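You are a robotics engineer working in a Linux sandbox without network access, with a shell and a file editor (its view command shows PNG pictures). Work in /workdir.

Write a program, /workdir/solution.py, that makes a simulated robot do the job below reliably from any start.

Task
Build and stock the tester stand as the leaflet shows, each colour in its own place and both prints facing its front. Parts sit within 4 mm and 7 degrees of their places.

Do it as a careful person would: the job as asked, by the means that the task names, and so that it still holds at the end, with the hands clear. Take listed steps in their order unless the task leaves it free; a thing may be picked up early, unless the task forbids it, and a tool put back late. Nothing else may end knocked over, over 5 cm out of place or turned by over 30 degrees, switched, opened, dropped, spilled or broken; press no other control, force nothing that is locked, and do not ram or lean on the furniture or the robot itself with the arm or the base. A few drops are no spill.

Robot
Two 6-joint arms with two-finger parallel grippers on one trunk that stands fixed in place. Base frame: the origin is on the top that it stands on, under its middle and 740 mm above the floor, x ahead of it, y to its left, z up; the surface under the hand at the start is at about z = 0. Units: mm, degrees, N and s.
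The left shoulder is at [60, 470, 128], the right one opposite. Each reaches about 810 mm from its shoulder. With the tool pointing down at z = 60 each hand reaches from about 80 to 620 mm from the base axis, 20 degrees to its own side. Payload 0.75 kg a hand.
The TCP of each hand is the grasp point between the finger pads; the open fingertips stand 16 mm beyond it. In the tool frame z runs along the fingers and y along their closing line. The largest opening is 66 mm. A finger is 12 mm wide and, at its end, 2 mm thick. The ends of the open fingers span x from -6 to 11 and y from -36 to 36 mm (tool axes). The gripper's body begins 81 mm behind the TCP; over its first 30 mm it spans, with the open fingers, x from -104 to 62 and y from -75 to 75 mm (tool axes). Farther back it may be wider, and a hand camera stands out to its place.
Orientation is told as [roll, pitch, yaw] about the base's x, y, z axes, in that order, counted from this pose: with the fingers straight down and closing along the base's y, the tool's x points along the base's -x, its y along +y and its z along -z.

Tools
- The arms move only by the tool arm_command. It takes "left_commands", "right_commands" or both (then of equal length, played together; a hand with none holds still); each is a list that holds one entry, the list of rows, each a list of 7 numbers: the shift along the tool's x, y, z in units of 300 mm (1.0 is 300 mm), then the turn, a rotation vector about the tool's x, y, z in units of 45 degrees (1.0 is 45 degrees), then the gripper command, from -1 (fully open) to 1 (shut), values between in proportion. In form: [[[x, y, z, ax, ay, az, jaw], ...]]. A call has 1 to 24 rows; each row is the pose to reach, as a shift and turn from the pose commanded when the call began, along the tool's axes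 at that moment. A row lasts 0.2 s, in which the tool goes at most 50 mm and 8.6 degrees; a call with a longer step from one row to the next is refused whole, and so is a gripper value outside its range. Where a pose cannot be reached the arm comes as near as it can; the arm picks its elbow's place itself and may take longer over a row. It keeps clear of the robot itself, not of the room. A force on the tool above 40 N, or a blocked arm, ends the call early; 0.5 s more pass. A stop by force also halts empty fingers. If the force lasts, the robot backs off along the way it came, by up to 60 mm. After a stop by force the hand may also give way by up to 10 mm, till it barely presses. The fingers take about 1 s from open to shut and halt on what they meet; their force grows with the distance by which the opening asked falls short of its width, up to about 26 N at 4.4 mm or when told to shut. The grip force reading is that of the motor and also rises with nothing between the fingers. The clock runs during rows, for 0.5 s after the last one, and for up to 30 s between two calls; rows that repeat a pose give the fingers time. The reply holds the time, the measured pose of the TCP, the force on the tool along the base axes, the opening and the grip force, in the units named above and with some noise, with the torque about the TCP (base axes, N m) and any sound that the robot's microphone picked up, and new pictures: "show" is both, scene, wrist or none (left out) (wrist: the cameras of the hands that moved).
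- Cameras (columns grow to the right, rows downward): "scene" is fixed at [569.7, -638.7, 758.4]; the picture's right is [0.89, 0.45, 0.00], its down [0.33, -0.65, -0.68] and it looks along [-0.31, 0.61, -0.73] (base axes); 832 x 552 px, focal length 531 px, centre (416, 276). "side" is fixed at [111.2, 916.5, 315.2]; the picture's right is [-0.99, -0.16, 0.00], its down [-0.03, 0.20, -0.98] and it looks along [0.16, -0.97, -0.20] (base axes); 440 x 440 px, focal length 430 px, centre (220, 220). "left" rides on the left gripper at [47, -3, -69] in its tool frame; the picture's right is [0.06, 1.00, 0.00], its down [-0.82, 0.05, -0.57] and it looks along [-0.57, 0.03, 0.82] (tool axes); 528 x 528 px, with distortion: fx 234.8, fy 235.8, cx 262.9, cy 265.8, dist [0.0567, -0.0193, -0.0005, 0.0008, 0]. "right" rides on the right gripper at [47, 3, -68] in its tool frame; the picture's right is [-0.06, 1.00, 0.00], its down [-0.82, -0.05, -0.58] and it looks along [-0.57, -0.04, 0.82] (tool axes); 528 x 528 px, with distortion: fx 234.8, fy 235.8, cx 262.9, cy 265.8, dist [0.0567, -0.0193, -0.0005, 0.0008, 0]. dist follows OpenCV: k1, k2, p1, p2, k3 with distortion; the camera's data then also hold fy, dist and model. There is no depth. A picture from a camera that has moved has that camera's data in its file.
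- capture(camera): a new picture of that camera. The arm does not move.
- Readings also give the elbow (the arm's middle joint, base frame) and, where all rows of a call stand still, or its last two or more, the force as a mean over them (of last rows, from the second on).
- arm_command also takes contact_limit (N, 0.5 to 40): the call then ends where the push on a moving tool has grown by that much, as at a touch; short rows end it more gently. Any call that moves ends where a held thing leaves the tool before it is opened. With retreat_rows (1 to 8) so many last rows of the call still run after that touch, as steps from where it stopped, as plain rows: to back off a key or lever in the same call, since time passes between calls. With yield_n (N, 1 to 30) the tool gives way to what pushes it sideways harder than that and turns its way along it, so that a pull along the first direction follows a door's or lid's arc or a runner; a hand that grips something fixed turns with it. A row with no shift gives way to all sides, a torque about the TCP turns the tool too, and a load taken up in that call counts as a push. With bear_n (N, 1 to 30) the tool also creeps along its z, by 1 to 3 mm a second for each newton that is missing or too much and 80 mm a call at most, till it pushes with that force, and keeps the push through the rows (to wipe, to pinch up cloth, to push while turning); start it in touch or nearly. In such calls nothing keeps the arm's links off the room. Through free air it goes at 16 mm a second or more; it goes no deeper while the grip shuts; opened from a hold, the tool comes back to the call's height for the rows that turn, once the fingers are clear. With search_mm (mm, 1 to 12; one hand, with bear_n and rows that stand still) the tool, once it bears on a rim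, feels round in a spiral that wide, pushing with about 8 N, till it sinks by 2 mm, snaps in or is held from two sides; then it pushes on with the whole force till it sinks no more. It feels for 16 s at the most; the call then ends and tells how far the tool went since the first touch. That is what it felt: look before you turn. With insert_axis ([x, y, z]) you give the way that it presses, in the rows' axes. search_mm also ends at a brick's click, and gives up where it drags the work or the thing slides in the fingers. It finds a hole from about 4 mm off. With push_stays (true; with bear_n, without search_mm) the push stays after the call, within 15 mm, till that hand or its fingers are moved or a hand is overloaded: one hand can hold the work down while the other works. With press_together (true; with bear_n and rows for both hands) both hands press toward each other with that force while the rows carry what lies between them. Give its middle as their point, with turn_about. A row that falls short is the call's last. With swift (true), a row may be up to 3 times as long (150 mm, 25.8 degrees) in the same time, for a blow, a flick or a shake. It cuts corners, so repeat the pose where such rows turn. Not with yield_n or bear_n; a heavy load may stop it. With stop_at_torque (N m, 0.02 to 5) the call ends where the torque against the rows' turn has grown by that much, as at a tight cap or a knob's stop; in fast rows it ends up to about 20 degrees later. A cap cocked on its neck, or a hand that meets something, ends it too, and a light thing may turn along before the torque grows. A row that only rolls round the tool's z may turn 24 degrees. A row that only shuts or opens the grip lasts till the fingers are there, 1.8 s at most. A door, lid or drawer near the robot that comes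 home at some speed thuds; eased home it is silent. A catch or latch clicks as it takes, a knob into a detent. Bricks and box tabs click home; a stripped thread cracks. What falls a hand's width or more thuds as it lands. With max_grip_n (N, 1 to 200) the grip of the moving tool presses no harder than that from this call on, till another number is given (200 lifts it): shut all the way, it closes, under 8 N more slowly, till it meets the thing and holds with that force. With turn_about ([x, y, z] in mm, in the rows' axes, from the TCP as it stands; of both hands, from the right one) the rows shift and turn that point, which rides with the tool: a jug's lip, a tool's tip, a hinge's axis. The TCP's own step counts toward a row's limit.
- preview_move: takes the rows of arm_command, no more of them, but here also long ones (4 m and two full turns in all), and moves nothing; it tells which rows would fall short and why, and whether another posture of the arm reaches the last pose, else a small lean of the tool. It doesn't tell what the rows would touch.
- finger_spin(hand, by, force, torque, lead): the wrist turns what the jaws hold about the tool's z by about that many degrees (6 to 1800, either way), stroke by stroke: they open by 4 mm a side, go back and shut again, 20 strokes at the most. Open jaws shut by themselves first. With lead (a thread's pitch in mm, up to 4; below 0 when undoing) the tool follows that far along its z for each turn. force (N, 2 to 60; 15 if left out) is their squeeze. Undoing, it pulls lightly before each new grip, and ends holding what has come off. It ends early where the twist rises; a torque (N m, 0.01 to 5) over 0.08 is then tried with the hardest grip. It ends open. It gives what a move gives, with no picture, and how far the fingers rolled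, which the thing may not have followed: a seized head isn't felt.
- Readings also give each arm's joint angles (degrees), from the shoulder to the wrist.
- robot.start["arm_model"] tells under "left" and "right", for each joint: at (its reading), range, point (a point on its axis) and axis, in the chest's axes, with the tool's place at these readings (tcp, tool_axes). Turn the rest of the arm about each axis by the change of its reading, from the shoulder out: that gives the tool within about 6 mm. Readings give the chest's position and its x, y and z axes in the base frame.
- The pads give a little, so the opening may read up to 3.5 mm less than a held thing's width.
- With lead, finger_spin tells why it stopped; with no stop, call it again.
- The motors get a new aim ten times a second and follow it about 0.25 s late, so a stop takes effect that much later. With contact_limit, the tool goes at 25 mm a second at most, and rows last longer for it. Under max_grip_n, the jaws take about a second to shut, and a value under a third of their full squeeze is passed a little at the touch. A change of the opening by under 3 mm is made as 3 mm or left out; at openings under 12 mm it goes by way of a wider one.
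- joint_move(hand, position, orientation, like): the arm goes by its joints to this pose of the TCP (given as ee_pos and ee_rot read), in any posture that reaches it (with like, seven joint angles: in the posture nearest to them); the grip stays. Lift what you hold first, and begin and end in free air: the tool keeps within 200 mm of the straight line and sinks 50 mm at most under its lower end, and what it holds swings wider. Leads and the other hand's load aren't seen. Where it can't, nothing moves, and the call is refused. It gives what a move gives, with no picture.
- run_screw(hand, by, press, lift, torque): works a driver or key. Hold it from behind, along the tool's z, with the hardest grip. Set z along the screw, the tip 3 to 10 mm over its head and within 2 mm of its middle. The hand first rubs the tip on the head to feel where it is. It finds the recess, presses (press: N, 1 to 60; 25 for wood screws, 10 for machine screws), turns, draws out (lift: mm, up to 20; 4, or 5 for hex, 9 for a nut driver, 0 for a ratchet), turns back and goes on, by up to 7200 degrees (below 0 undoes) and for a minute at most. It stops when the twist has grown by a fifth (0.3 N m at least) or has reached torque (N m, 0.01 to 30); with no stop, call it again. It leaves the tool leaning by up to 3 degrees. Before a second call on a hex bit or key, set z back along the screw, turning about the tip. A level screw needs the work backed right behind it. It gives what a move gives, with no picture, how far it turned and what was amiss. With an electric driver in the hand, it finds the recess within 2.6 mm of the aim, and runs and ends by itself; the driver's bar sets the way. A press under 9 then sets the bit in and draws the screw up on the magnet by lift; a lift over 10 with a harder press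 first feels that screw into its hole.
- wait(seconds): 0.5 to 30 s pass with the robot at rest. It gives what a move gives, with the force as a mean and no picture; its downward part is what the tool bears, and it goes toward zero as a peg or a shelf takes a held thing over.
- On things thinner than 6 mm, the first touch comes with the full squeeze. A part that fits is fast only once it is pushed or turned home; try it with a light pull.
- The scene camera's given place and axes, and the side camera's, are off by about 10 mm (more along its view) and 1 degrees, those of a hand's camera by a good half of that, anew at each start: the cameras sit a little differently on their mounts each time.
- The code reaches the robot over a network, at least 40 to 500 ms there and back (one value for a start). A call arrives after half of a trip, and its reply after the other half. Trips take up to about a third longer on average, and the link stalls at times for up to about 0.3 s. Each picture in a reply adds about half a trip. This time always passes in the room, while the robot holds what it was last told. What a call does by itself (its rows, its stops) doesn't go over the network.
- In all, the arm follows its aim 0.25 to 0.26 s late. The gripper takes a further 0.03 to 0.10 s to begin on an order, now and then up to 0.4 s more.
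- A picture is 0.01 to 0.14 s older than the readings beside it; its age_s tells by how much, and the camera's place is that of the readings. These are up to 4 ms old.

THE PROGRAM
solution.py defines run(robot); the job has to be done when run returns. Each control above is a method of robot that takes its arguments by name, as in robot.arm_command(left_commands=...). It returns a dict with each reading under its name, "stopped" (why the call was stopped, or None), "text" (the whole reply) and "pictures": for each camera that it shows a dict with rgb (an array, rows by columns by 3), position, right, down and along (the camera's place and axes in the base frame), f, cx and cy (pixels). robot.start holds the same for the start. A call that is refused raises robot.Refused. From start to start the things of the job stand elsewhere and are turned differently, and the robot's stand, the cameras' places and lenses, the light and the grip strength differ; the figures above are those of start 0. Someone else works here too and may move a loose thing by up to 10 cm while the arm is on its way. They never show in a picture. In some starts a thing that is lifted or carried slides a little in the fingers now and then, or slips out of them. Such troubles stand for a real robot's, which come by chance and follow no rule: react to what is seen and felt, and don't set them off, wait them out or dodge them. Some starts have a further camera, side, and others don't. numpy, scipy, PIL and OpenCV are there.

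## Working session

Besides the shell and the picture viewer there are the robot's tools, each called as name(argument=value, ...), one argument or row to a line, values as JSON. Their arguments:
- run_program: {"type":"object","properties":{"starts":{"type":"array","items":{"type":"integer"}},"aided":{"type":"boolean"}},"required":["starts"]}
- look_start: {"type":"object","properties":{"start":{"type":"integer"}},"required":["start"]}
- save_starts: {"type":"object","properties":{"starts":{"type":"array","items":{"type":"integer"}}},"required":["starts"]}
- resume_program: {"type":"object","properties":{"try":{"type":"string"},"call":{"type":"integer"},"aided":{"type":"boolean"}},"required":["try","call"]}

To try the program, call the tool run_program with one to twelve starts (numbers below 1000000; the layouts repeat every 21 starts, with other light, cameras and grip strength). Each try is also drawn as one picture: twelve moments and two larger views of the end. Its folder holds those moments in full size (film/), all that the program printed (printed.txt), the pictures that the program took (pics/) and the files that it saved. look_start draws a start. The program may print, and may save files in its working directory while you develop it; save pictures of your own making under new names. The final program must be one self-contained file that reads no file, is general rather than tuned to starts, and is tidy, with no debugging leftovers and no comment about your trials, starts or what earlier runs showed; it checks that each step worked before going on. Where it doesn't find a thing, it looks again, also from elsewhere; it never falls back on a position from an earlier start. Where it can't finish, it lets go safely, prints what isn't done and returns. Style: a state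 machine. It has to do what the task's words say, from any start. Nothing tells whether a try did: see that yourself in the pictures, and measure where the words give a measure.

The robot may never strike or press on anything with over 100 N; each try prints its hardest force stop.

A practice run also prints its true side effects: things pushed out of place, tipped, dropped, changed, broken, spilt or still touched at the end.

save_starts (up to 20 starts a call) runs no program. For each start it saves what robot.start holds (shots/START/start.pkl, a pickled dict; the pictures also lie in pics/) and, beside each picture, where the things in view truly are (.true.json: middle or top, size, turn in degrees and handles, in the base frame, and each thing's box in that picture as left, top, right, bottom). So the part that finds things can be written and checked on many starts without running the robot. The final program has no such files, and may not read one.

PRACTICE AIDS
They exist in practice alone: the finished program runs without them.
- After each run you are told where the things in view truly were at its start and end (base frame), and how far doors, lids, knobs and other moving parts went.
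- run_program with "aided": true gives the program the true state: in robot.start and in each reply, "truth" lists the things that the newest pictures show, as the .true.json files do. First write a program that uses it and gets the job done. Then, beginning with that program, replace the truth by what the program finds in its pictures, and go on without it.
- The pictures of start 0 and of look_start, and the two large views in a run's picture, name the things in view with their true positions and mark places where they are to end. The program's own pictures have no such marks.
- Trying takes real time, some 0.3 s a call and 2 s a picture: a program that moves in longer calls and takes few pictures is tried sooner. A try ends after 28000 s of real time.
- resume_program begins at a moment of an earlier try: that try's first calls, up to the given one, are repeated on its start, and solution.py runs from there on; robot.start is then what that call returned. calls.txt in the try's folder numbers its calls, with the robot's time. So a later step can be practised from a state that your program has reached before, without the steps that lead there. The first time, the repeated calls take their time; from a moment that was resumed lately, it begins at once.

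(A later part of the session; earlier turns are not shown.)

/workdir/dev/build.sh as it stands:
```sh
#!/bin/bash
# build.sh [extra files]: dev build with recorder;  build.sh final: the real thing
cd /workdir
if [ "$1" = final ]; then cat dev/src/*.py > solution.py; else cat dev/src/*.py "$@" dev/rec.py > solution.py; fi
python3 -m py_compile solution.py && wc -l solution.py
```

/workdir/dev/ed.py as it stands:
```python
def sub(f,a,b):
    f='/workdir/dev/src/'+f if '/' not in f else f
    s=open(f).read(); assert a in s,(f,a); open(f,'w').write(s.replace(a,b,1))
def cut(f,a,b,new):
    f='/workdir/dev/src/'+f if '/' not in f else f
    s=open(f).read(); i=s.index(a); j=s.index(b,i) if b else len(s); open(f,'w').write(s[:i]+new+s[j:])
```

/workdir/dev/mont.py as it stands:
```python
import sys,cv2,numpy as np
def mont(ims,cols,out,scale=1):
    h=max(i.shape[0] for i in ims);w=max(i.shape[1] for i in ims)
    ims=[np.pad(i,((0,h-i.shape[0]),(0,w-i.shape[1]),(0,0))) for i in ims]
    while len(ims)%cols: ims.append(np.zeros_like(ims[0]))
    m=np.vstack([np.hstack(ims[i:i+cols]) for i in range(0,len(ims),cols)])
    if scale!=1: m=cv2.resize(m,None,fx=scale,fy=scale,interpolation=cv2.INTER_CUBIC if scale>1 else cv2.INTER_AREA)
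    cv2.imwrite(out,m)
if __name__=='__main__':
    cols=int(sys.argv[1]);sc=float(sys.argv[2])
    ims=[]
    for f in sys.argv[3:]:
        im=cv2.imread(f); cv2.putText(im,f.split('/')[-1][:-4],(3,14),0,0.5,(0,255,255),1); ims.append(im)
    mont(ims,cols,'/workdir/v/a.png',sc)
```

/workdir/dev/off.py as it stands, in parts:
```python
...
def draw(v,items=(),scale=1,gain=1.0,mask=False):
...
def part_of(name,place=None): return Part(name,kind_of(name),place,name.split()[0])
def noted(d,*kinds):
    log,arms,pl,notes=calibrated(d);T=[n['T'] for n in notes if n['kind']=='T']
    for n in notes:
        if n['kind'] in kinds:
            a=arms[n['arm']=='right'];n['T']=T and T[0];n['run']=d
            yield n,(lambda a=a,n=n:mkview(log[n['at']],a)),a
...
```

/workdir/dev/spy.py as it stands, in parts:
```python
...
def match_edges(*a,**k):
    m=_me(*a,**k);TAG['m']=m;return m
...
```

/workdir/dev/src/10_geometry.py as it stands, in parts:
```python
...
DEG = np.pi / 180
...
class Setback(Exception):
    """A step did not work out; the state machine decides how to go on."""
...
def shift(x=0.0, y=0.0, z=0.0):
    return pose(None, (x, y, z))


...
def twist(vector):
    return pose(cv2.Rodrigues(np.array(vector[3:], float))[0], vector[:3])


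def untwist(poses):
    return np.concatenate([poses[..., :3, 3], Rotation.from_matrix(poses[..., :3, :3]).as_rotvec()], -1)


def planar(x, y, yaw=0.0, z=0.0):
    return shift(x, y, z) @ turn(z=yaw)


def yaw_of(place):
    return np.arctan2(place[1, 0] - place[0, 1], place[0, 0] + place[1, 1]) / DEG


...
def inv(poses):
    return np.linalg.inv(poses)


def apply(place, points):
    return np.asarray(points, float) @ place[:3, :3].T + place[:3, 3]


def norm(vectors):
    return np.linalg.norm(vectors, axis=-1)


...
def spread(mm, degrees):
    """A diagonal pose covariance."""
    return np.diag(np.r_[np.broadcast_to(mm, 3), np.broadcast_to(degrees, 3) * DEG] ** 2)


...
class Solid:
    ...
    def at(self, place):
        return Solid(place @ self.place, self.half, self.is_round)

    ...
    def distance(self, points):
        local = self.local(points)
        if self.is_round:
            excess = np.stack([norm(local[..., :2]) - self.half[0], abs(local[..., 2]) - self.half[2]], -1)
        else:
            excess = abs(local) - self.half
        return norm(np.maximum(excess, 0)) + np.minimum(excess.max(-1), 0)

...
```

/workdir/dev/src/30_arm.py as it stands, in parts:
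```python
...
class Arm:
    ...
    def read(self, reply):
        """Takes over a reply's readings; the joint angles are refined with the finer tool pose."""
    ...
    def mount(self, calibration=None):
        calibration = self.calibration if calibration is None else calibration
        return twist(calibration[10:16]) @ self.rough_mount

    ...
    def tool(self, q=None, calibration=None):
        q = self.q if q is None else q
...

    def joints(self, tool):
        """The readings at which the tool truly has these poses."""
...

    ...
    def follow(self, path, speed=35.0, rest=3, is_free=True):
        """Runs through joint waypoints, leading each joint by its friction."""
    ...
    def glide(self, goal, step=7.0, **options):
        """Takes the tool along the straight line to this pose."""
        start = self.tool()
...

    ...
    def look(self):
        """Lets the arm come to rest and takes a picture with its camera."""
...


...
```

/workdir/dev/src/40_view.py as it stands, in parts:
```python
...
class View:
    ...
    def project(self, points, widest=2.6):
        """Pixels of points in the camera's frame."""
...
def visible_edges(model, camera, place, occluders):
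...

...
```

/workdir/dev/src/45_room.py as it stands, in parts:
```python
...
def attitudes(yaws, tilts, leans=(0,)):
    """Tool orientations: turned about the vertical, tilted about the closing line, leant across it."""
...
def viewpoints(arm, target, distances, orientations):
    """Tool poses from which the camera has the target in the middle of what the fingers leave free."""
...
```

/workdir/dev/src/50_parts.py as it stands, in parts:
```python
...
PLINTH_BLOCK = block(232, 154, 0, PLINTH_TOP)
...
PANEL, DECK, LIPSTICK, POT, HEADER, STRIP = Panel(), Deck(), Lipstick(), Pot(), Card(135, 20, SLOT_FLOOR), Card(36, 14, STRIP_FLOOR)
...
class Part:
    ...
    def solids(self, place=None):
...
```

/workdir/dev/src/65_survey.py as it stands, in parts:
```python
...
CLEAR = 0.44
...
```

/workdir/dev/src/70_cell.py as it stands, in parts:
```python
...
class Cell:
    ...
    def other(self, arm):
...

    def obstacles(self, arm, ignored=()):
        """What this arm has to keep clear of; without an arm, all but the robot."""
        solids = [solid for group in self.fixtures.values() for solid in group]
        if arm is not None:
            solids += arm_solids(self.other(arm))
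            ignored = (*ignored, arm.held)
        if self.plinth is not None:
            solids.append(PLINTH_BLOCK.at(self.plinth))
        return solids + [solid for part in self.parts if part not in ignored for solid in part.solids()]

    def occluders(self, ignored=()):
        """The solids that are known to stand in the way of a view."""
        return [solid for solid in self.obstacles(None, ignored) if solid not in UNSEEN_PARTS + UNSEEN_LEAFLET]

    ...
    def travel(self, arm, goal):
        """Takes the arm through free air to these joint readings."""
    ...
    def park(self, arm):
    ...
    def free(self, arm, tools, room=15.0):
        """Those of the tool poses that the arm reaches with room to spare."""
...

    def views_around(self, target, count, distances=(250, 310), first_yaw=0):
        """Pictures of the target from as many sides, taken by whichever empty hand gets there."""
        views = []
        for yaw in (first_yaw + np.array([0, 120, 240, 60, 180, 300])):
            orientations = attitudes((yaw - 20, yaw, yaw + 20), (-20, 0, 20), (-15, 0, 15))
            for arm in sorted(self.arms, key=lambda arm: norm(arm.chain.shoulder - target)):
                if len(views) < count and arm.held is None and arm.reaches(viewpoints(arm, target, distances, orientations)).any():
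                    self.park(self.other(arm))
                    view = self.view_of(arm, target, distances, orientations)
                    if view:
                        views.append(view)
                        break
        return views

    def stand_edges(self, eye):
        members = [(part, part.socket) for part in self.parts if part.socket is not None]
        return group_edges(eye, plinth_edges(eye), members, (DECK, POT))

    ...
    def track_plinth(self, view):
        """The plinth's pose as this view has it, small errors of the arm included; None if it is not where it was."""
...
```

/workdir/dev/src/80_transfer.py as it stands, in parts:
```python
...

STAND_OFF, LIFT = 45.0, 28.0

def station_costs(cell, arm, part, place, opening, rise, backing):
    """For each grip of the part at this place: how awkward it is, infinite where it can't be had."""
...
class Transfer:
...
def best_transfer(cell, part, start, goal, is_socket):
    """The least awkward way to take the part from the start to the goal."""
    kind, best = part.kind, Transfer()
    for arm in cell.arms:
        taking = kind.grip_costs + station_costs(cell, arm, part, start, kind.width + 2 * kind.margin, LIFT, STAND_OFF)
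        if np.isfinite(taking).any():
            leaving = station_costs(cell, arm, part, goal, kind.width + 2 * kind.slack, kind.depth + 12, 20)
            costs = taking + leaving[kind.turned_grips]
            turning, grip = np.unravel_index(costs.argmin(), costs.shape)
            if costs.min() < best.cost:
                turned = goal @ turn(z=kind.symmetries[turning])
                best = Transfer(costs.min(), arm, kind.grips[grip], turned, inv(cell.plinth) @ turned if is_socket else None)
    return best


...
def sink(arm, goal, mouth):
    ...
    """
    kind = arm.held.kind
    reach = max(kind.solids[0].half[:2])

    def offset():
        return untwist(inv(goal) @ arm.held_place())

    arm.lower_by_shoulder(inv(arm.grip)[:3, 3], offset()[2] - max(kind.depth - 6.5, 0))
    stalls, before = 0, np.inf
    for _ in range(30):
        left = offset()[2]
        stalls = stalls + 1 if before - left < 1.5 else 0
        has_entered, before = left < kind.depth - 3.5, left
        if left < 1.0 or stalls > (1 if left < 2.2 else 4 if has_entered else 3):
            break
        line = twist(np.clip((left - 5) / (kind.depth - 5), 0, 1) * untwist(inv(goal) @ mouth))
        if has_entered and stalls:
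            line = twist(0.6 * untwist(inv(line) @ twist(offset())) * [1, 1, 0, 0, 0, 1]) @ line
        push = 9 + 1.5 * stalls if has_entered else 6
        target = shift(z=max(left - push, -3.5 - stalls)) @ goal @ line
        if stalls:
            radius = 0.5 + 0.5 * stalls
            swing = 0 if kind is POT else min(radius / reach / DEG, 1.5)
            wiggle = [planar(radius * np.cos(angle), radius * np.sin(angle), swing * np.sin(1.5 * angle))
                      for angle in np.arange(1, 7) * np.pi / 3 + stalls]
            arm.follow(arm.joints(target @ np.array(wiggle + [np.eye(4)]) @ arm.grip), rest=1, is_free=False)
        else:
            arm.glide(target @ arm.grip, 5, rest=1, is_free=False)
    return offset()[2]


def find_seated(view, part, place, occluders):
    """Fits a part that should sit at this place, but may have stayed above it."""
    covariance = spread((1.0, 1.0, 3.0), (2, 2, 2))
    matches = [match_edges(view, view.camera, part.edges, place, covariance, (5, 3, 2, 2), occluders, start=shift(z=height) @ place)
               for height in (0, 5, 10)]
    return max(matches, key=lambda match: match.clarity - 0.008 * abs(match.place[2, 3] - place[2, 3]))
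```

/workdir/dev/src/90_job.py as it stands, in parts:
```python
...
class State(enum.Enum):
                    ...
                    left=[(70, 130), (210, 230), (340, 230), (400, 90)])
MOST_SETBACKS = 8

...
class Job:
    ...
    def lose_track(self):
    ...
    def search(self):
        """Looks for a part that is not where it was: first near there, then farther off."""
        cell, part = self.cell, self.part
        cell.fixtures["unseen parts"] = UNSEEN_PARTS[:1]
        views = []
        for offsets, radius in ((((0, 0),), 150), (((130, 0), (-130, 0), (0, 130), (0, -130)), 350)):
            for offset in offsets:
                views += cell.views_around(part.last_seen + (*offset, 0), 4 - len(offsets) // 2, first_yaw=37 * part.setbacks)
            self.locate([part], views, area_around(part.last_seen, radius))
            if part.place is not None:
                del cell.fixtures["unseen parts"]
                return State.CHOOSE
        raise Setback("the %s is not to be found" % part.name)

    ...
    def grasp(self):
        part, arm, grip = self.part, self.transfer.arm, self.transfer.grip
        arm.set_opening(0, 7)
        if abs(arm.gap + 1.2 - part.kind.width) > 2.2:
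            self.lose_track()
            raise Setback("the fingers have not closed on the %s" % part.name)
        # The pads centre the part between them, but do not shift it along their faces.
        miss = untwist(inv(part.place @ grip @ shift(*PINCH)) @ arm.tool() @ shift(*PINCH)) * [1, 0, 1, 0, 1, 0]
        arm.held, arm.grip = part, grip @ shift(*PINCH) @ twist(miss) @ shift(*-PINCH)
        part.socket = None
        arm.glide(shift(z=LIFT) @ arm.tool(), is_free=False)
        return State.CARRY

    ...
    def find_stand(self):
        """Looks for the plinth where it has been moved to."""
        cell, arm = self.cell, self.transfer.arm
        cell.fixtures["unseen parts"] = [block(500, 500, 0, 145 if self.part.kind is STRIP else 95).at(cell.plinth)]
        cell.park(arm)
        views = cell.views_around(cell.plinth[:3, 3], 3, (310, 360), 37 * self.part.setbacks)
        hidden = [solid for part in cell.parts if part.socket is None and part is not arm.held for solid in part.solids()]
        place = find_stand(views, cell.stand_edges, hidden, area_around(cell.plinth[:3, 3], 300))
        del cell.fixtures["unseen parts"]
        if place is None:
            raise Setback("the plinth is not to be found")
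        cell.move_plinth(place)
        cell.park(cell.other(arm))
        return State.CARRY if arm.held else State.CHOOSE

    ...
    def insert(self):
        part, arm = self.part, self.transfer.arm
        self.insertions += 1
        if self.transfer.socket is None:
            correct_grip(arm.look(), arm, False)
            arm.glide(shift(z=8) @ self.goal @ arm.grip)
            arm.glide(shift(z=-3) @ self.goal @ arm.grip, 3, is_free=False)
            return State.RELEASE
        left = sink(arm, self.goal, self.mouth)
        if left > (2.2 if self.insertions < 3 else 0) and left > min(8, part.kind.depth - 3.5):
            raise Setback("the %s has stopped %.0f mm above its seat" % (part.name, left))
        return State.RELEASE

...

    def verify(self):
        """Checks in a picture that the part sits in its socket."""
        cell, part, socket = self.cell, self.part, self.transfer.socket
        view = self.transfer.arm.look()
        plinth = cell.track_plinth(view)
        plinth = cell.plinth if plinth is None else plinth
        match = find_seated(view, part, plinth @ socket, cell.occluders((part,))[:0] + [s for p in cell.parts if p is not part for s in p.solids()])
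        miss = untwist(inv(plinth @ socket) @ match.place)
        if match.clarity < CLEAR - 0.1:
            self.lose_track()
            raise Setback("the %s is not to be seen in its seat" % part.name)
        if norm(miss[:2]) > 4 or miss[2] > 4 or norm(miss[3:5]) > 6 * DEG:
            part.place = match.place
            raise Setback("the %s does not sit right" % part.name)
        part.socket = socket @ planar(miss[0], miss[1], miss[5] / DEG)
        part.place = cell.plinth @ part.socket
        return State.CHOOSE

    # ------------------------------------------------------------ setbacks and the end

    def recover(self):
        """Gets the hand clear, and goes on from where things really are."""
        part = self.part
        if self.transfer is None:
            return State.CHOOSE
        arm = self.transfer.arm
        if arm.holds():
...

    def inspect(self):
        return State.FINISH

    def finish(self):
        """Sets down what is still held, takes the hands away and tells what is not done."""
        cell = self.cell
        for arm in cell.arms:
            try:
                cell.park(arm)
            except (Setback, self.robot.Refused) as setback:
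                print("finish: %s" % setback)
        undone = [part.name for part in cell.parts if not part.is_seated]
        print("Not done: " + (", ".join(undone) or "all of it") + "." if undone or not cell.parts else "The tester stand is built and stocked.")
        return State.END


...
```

View /workdir/runs/018_start3/film.png

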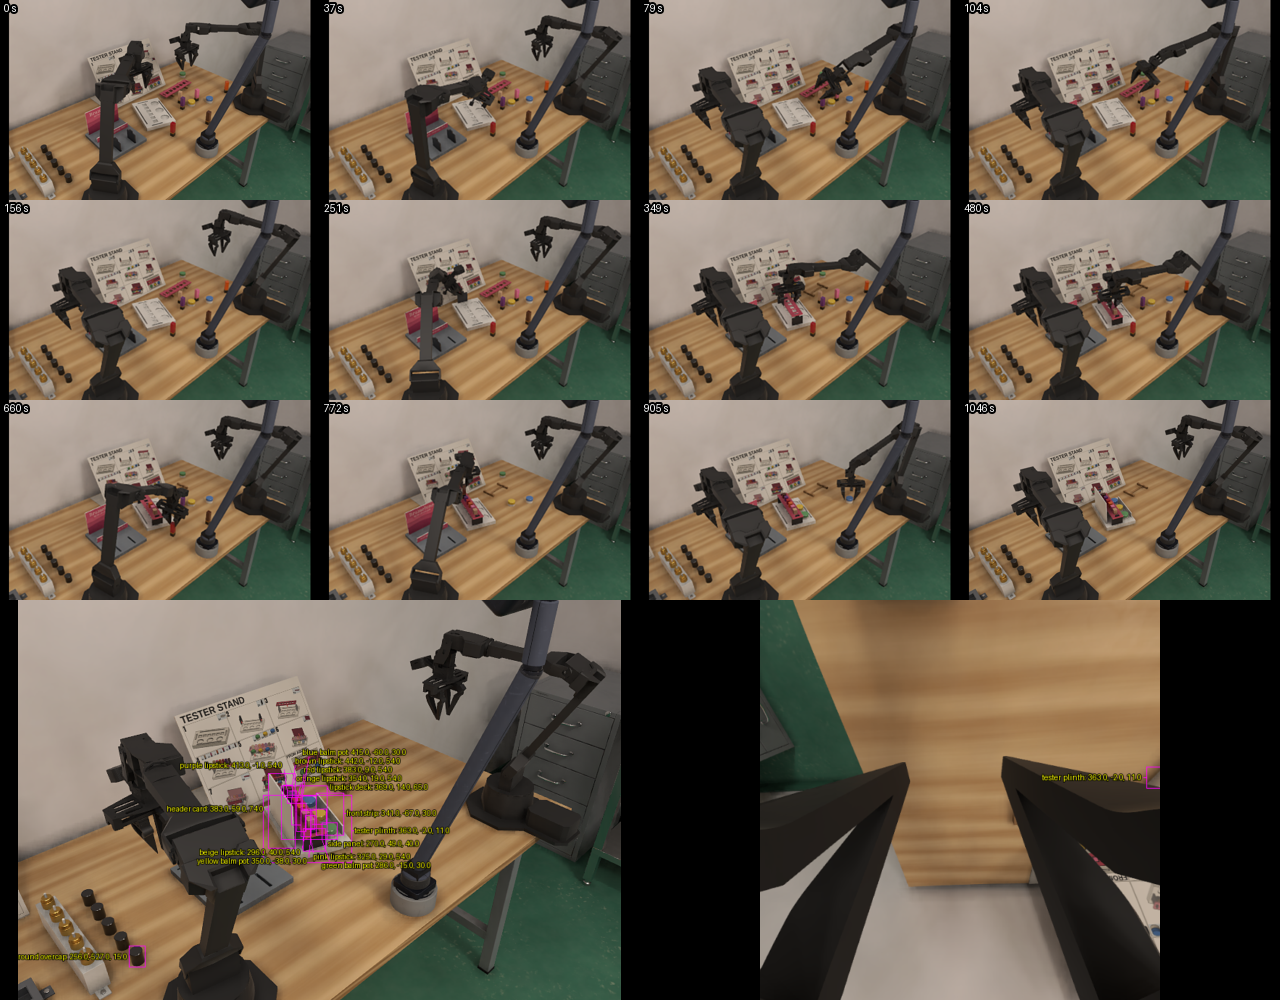

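```bash
cd /workdir && for s in 2 3 6; do echo start $s; awk '/^==/{n=$2" "$3" "$4} /^ seated/{print n,$0}' runs/018_start$s/out.txt | cut -c1-110| head -15; done
cat > dev/t_x.py <<'E'
exec(open('/workdir/dev/off.py').read())
ims=[]
for d in ['runs/018_start2','runs/018_start3']:
    k=0
    for n,mk,a in noted(d,'seated'):
        if 'lipstick' in n['name'] and 'deck' not in n['name'] and k<4:
            k+=1;v=mk();p=part_of(n['name']);c=v.project(apply(inv(v.camera)@n['guess'],(0,0,60))).astype(int)*4
            im=draw(v,[(p.edges,n['guess'])],4);ims.append(im[max(0,c[1]-200):c[1]+200,c[0]-180:c[0]+180])
mont(ims,4,'v/a.png')
E
python3 dev/t_x.py
```

```text
start 2
first side panel  seated [ 1.03 -2.55 -2.16 -0.65 -1.25  0.29] 0.79 111
second side panel  seated [ 1.56  0.75  0.34  0.08 -1.3   0.1 ] 0.83 115
lipstick deck right  seated [ 0.63 -1.23  0.15 -0.12  0.06  0.06] 0.70 163
beige lipstick left  seated [-0.27  0.03  2.21 -1.14 -0.81  0.15] 0.79 48
pink lipstick left  seated [-0.21  0.6   3.82 -0.68 -0.83  0.52] 0.88 50
orange lipstick left  seated [ 0.18 -0.25  3.65  0.44  1.41  0.43] 0.83 50
red lipstick left  seated [ 0.22  0.31  4.86 -1.17  0.94  0.79] 0.76 52
red lipstick left  seated [ 0.82  0.01  6.84 -0.73  0.42  1.09] 0.69 67
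red lipstick left  seated [ 0.81 -0.01  6.71 -1.23  0.85  0.65] 0.73 54
red lipstick left  seated [ 0.32 -0.06  6.5  -1.45  1.06  0.77] 0.70 65
red lipstick left  seated [ 0.45  0.04  9.48 -1.22  0.67  0.34] 0.70 70
start 3
first side panel  seated [-1.36  0.02 -0.02 -0.4   1.07 -0.64] 0.51 123
second side panel  seated [-1.45 -0.04  0.01  0.09  1.35 -0.29] 0.72 138
lipstick deck right  seated [-0.21  0.01  0.08 -0.29  0.18  0.45] 0.66 177
beige lipstick right  seated [ 0.32 -0.36  3.83  0.34 -2.23 -0.5 ] 0.77 50
pink lipstick right  seated [-0.27  0.69  4.18  1.4   1.17 -0.02] 0.77 44
pink lipstick left  seated [-0.37 -1.08  2.74  0.41 -0.42  0.4 ] 0.76 61
orange lipstick right  seated [ 0.29 -0.2   3.62 -0.94  2.16  0.  ] 0.72 34
red lipstick left  seated [0.02 0.83 0.39 0.34 0.95 1.  ] 0.68 48
purple lipstick left  seated [-0.09 -0.57  0.63 -1.71  0.71  0.85] 0.75 34
brown lipstick left  seated [ 0.08 -0.4   3.05 -1.77  0.25 -0.32] 0.67 38
green balm pot  seated [ 0.46 -0.17  0.22 -1.06  0.1  -0.  ] 0.49 60
yellow balm pot  seated [-0.3  -0.06  0.43  0.06 -0.16 -0.02] 0.70 60
blue balm pot  seated [ 0.21 -0.75  0.84 -0.62 -0.44 -0.01] 0.56 60
header card left  seated [ 0.19  1.52  0.38 -0.39 -0.81  0.1 ] 0.54 158
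front strip left  seated [ 1.5  -0.85 -1.82 -1.15 -1.36  0.09] 0.47 150
start 6
first side panel  seated [-0.57 -0.09  0.03 -0.57  0.63 -1.29] 0.74 95
first side panel  seated [-1.49  0.17 -0.41  0.71  1.19  0.33] 0.72 114
second side panel  seated [ 0.01 -0.12 -0.3   0.11  0.26 -0.27] 0.81 95
lipstick deck right  seated [-0.78  0.64 -0.01  0.3   0.03  0.07] 0.72 201
beige lipstick right  seated [-0.2  -0.16  1.04  0.32  0.33 -0.01] 0.85 43
pink lipstick right  seated [-0.32 -0.04  3.62  0.2  -0.1  -0.34] 0.89 50
orange lipstick right  seated [-0.35  0.74  3.79  0.01  0.2   0.21] 0.80 56
red lipstick right  seated [-0.01 -0.17  2.83  0.26  0.43 -0.83] 0.77 48
purple lipstick right  seated [ 0.29  0.02  2.41 -0.82  0.14 -0.77] 0.77 50
brown lipstick right  seated [-0.14  0.14  0.71 -0.46  0.03  0.19] 0.68 48
green balm pot  seated [-0.51 -0.51 -0.56  0.2  -0.15 -0.01] 0.65 60
yellow balm pot  seated [-0.55 -0.31  0.37 -0.31  0.35  0.  ] 0.61 58
blue balm pot  seated [ 0.49  0.78 -0.65  0.42  0.53 -0.  ] 0.56 60
header card left  seated [-0.07 -0.21  0.12 -0.1   0.21 -0.1 ] 0.80 111
front strip left  seated [-0.28  0.05  0.59 -0.16  0.67  0.28] 0.83 90
```

View /workdir/v/a.png

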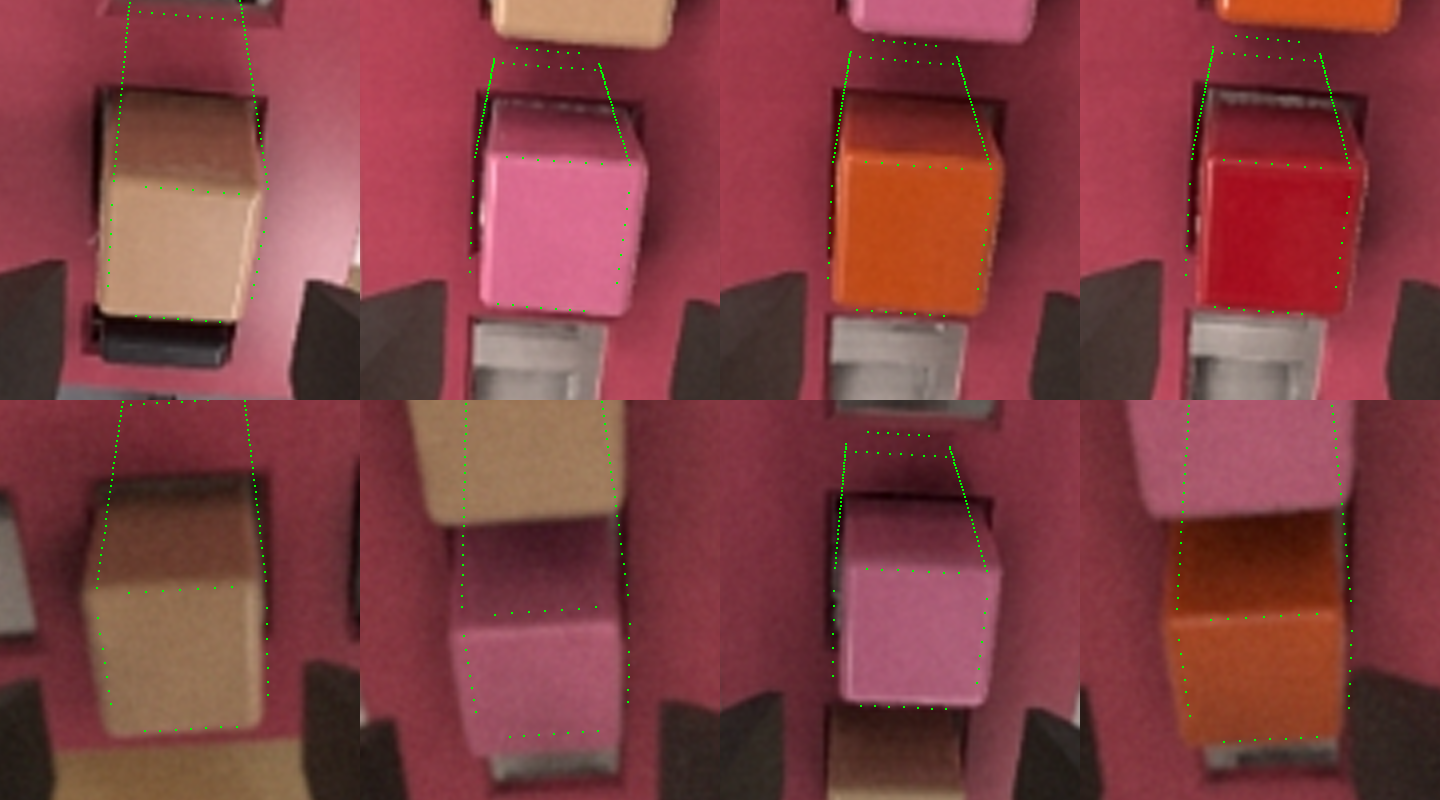

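```bash
cd /workdir && cp solution.py dev/keep_018.py; for s in 3 6; do echo start $s; awk '/^==/{printf "\n%s %s %s t%s:",substr($2,1,5),substr($3,1,4),"",$(NF-8)} /^ hand/{printf " H%s",$0} /^ hover/{printf " hv%s",$2} /^ sink/{printf " n%d %s",NF-1,$NF}' runs/018_start$s/out.txt | sed 's/ hand//; s/gap.*[0-9] hv/hv/' | cut -c1-150; done; awk '/^==/{n=$2} /^ sink/&&NF>9{print n,$0}' runs/018_start[36]/out.txt | cut -c1-330
```

```text
start 3

first side  ttilt: H [ 0.29 -0.12 -0.49  0.06 -0.16  0.82] 0.75 91 hv7 n2 0.6(0.3,-0.4)
secon side  ttilt: H [ 0.23 -0.64 -0.32 -0.77 -0.29  0.16] 0.76 85 hv8 n3 -0.1(0.1,-0.2)
lipst deck  ttilt: H [-0.1  -0.13  0.21  0.01 -0.15 -0.16] 0.51 150 hv11 n4 2.0(0.3,-1.9)
beige lips  ttilt: H [-0.27 -0.23  0.73 -0.08  0.05  0.07] 0.64 83 hv7 n7 0.4(1.2,-0.7)
pink lips  ttilt: H [-0.33 -0.38  1.55  0.37  0.16  0.  ] 0.71 85 hv10 n7 0.5(-0.8,0.6)
pink lips  ttilt: H [-0.17  0.46 -0.8   0.38  0.21  0.19] 0.71 88 hv11 n12 3.8(-2.7,-4.0)
orang lips  ttilt: H [ 0.26 -0.02  1.13 -0.05  0.34 -0.08] 0.64 85 hv10 n4 0.6(0.1,1.4)
red lips  ttilt: H [-0.28 -0.19  0.75 -0.79  0.32 -0.02] 0.67 84 hv4 n7 0.0(-0.4,-0.5)
purpl lips  ttilt: H [-0.93 -2.72  2.05 -2.1   0.84  0.19] 0.68 85 hv4 n9 -0.3(-0.9,-2.6)
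brown lips  ttilt: H [-0.03  0.08  1.28  0.08 -0.05 -0.13] 0.77 85 hv9 n7 -0.5(-1.5,-1.3)
green balm  ttilt: H [ 0.4   0.2   1.    0.13 -0.39  0.01] 0.52 44 hv8 n1 0.0(-0.3,0.0)
yello balm  ttilt: H [-0.05  0.25  0.32  0.64 -0.51  0.02] 0.67 44 hv6 n1 0.4(-0.4,-0.2)
blue balm  ttilt: H [-0.03  0.09 -0.56 -0.2  -0.32  0.  ] 0.62 41 hv7 n4 1.3(1.2,-2.3)
heade card  ttilt: H [ 2.79  0.43  0.03  0.12 -1.12  0.24] 0.46 105 hv9 n3 -0.3(3.4,1.0)
front stri  t1.5: H [-0.36  0.04 -4.01 -0.55  0.36  0.21] 0.53 106 hv5 n2 -3.3(2.0,-0.1)
start 6

first side  ttilt: H [ 0.2  -0.12 -0.61  0.65 -0.26  0.26] 0.81 72 hv4 n3 -0.2(-0.4,1.1)
first side  ttilt: H [-0.72 -0.03 -1.87  0.08  0.32 -0.1 ] 0.66 79 hv5 n2 0.8(0.1,0.3)
secon side  ttilt: H [-0.12  0.33 -6.02  1.23  0.13  0.2 ] 0.82 73 hv10 n2 0.5(0.0,-0.2)
lipst deck  ttilt: H [ 0.24 -0.35 -4.97 -0.05  0.22 -0.08] 0.64 176 hv7 n4 1.2(-2.6,1.6)
beige lips  ttilt: H [ 0.41  0.93  0.5   0.55  0.15 -0.31] 0.77 111 hv16 n6 0.8(0.9,-1.4)
pink lips  ttilt: H [ 0.29  1.33  2.67  0.72 -0.09 -0.17] 0.70 101 hv6 n10 2.1(-1.7,-2.3)
orang lips  ttilt: H [ 0.05  0.29  0.53  0.23  0.12 -0.09] 0.69 107 hv7 n7 -0.8(-0.8,-0.5)
red lips  ttilt: H [ 0.03 -0.02  0.01 -0.21  0.24  0.02] 0.70 102 hv4 n8 1.7(2.6,-1.6)
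purpl lips  ttilt: H [-0.39 -0.15  1.28  0.38  0.05 -0.07] 0.67 104 hv4 n6 -0.2(0.6,1.0)
brown lips  ttilt: H [ 0.    0.17  0.44  0.34 -0.21 -0.03] 0.58 107 hv9 n6 0.8(0.2,0.2)
green balm  ttilt: H [-0.37 -0.17  0.12  0.35  0.07  0.05] 0.64 43 hv5 n1 0.9(-0.2,-0.1)
yello balm  ttilt:
yello balm  ttilt: H [ 0.41 -0.39  0.65  0.01  0.27  0.02] 0.58 42 hv4 n1 0.6(-0.0,-0.6)
blue balm  ttilt: H [-0.08  0.46 -0.25 -0.03 -0.1   0.04] 0.71 41 hv4 n1 0.5(0.3,0.9)
heade card  ttilt: H [-0.2   0.11  0.68  0.08  0.1   0.09] 0.69 56 hv9 n3 -0.3(1.2,0.1)
front stri  t1.4: H [ 0.01 -0.11  0.11  0.08 -0.12 -0.04] 0.56 72 hv6 n2 -0.8(0.4,0.1)
pink  sink 46.1(-0.5,0.3) 39.0(-0.7,-0.1) 30.1(-0.3,-0.2) 23.7(-0.1,-0.4) 17.3(-0.5,-1.4) 11.4(-0.7,-1.0) 5.5(0.2,-0.8) 4.1(-0.6,-2.4) 4.1(-1.4,-2.5) 4.0(-2.1,-3.1) 4.1(-2.5,-3.3) 3.8(-2.7,-4.0)
purple  sink 43.5(1.3,1.0) 36.1(0.4,0.2) 29.0(0.4,-0.6) 21.2(-0.5,-1.6) 13.6(-0.2,-1.1) 6.6(-0.6,-1.4) 2.8(-0.8,-2.3) 2.6(-1.2,-2.9) -0.3(-0.9,-2.6)
pink  sink 45.0(-1.1,0.0) 35.8(-0.3,-0.5) 28.2(-1.2,-1.0) 21.1(-0.8,-0.4) 12.2(-0.4,-0.0) 4.9(-0.4,0.4) 2.2(-1.4,-0.7) 2.3(-1.5,-1.8) 2.3(-1.4,-2.0) 2.1(-1.7,-2.3)
```

```bash
cd /workdir && python3 - <<'E'
exec(open('dev/ed.py').read())
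f='80_transfer.py'
sub(f,'STAND_OFF, LIFT = 45.0, 28.0','''STAND_OFF = 45.0


def lift_for(cell, part, place):
    """How far the part has to be lifted straight up before it is free."""
    is_in_stand = PLINTH_BLOCK.at(cell.plinth).distance(place[:3, 3] * [1, 1, 0]) <= 0
    return max(28.0, part.seat[2, 3] + part.kind.depth + 12 - place[2, 3] if is_in_stand else 0)''')
sub(f,'''        taking = kind.grip_costs + station_costs(cell, arm, part, start, kind.width + 2 * kind.margin, LIFT, STAND_OFF)
''','''        taking = kind.grip_costs + station_costs(cell, arm, part, start, kind.width + 2 * kind.margin,
                                                 lift_for(cell, part, start), STAND_OFF)
''')
cut(f,'    stalls, before = 0, np.inf','    return offset()[2]','''    stalls, before = 0, np.inf
    for _ in range(30):
        left = offset()[2]
        stalls = stalls + 1 if before - left < 1.5 else 0
        has_entered, before = left < kind.depth - 3.5, left
        if stalls > (0 if left < 2.2 else 4 if has_entered else 3):
            break
        line = twist(np.clip((left - 5) / (kind.depth - 5), 0, 1) * untwist(inv(goal) @ mouth))
        if has_entered and stalls:
            line = shift(*np.clip(0.5 * (offset()[:2] - line[:2, 3]), -1, 1)) @ line
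        push = min(9, max(5, left + 3.5)) + 1.5 * stalls if has_entered else 6
        target = shift(z=left - push) @ goal @ line
        if stalls:
            radius = 0.5 + 0.5 * stalls
            swing = 0 if kind is POT else min(radius / reach / DEG, 1.5)
            wiggle = [planar(radius * np.cos(angle), radius * np.sin(angle), swing * np.sin(1.5 * angle))
                      for angle in np.arange(1, 7) * np.pi / 3 + stalls]
            arm.follow(arm.joints(target @ np.array(wiggle + [np.eye(4)]) @ arm.grip), rest=1, is_free=False)
        else:
            arm.glide(target @ arm.grip, 5, rest=1, is_free=False)
''')
cut(f,'def find_seated',None,'''def find_seated(view, part, place, occluders):
    """Fits a part that should sit at this place, but may have stayed above it."""
    covariance = spread((0.8, 0.8, 3.0), (1.5, 1.5, 2))
    matches = [match_edges(view, view.camera, part.edges, place, covariance, (5, 3, 2, 2), occluders, start=shift(z=height) @ place)
               for height in (0, 5, 10)]
    return max(matches, key=lambda match: match.clarity - 0.008 * abs(match.place[2, 3] - place[2, 3]))


def seat_miss(cell, view, part, socket):
    """The twist from the socket to where the view shows the part, or None if it does not show it clearly."""
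    plinth = cell.track_plinth(view)
    if plinth is None:
        return None
    match = find_seated(view, part, plinth @ socket, cell.occluders((part,), with_plinth=False))
    return untwist(inv(plinth @ socket) @ match.place) if match.clarity > CLEAR - 0.04 and match.count > 15 else None


def sits_right(miss):
    return miss is not None and norm(miss[:2]) < 3.5 and miss[2] < 3.2 and norm(miss[3:]) < 5.5 * DEG
''')
f='70_cell.py'
sub(f,'''    def obstacles(self, arm, ignored=()):''','''    def obstacles(self, arm, ignored=(), with_plinth=True):''')
sub(f,'        if self.plinth is not None:\n            solids.append','        if self.plinth is not None and with_plinth:\n            solids.append')
sub(f,'def occluders(self, ignored=()):','def occluders(self, ignored=(), with_plinth=True):')
sub(f,'self.obstacles(None, ignored) if solid','self.obstacles(None, ignored, with_plinth) if solid')
sub(f,'''    def stand_edges(''','''    def side_views(self, arm, part, count):
        """Yields pictures of the part from aslant, where heights show; each from another side, the clearest side first."""
        target = apply(part.place, (0, 0, part.kind.solids[0].half[2]))
        tools = self.free(arm, viewpoints(arm, target, (190, 240), attitudes(range(-180, 180, 30), (-45, -30, -10))))
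        if len(tools):
            q, occluders = arm.joints(tools), self.occluders((part,))
            merits = np.array([len(visible_edges(part.edges, tool @ arm.mount(), part.place, occluders)) for tool in tools])
            merits = merits / max(merits.max(), 1) + np.minimum(norm(tools[:, :2, 2]), 0.65) - 0.06 * abs(q - arm.q).sum(1)
            for _ in range(count):
                if merits.max() > -np.inf:
                    best = merits.argmax()
                    merits[norm(tools[:, :3, 0] - tools[best, :3, 0]) < 0.6] = -np.inf
                    self.travel(arm, q[best])
                    yield arm.look()

    def stand_edges(''')
f='90_job.py'
sub(f,'''        arm.glide(shift(z=LIFT) @ arm.tool(), is_free=False)''','''        arm.glide(shift(z=lift_for(self.cell, part, part.place)) @ arm.tool(), is_free=False)''')
cut(f,'    def verify(self):','    # ------------------------------------------------------------ setbacks','''    def verify(self):
        self.check_seat(self.transfer.arm, self.transfer.socket)
        return State.CHOOSE

    def check_seat(self, arm, socket):
        """Makes sure by pictures that the part sits in its socket; if it does not, notes where it is instead."""
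        cell, part = self.cell, self.part
        misses = []
        for view in cell.side_views(arm, part, 3):
            miss = seat_miss(cell, view, part, socket)
            if sits_right(miss):
                part.socket = socket @ planar(miss[0], miss[1], miss[5] / DEG)
                part.place = cell.plinth @ part.socket
                return
            misses += [] if miss is None else [miss]
        self.transfer = part.socket = None
        if not misses:
            self.lose_track()
            raise Setback("the %s is not to be seen in its seat" % part.name)
        part.place = cell.plinth @ socket @ twist(np.median(misses, 0))
        raise Setback("the %s does not sit right" % part.name)

''')
cut(f,'    def inspect(self):','    def finish(','''    def inspect(self):
        """Looks the whole stand over, in case a later step has disturbed an earlier one."""
        cell = self.cell
        views = cell.views_around(apply(cell.plinth, (0, 0, 50)), 2, (260, 310), yaw_of(cell.plinth) + np.array([60, 120, 90, 20, 160]), (-40, -25))
        for part in cell.parts:
            if not any(sits_right(seat_miss(cell, view, part, part.socket)) for view in views):
                self.part = part
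                arm = min(cell.arms, key=lambda arm: norm(arm.chain.shoulder - part.place[:3, 3]))
                cell.park(cell.other(arm))
                self.check_seat(arm, part.socket)
        return State.FINISH

''')
f='70_cell.py'
cut(f,'    def views_around(','            for arm in sorted(','''    def views_around(self, target, count, distances, yaws, tilts=(-20, 0, 20)):
        """Pictures of the target from so many of these sides, taken by whichever empty hand gets there."""
        views = []
        for yaw in yaws:
            orientations = attitudes((yaw - 20, yaw, yaw + 20), tilts, (-15, 0, 15))
''')
f='90_job.py'
sub(f,'4 - len(offsets) // 2, first_yaw=37 * part.setbacks)','4 - len(offsets) // 2, (250, 310), ALL_ROUND + 37 * part.setbacks)')
sub(f,'(310, 360), 37 * self.part.setbacks)','(310, 360), ALL_ROUND + 37 * self.part.setbacks)')
sub(f,'MOST_SETBACKS = 8','ALL_ROUND = np.array([0, 120, 240, 60, 180, 300])\nMOST_SETBACKS = 8')
sub(f,'''        if left > (2.2 if self.insertions < 3 else 0) and left > min(8, part.kind.depth - 3.5):''','''        if left > min(8, part.kind.depth - 3):''')
E
dev/build.sh dev/spy.py
```

```text
2134 solution.py
```

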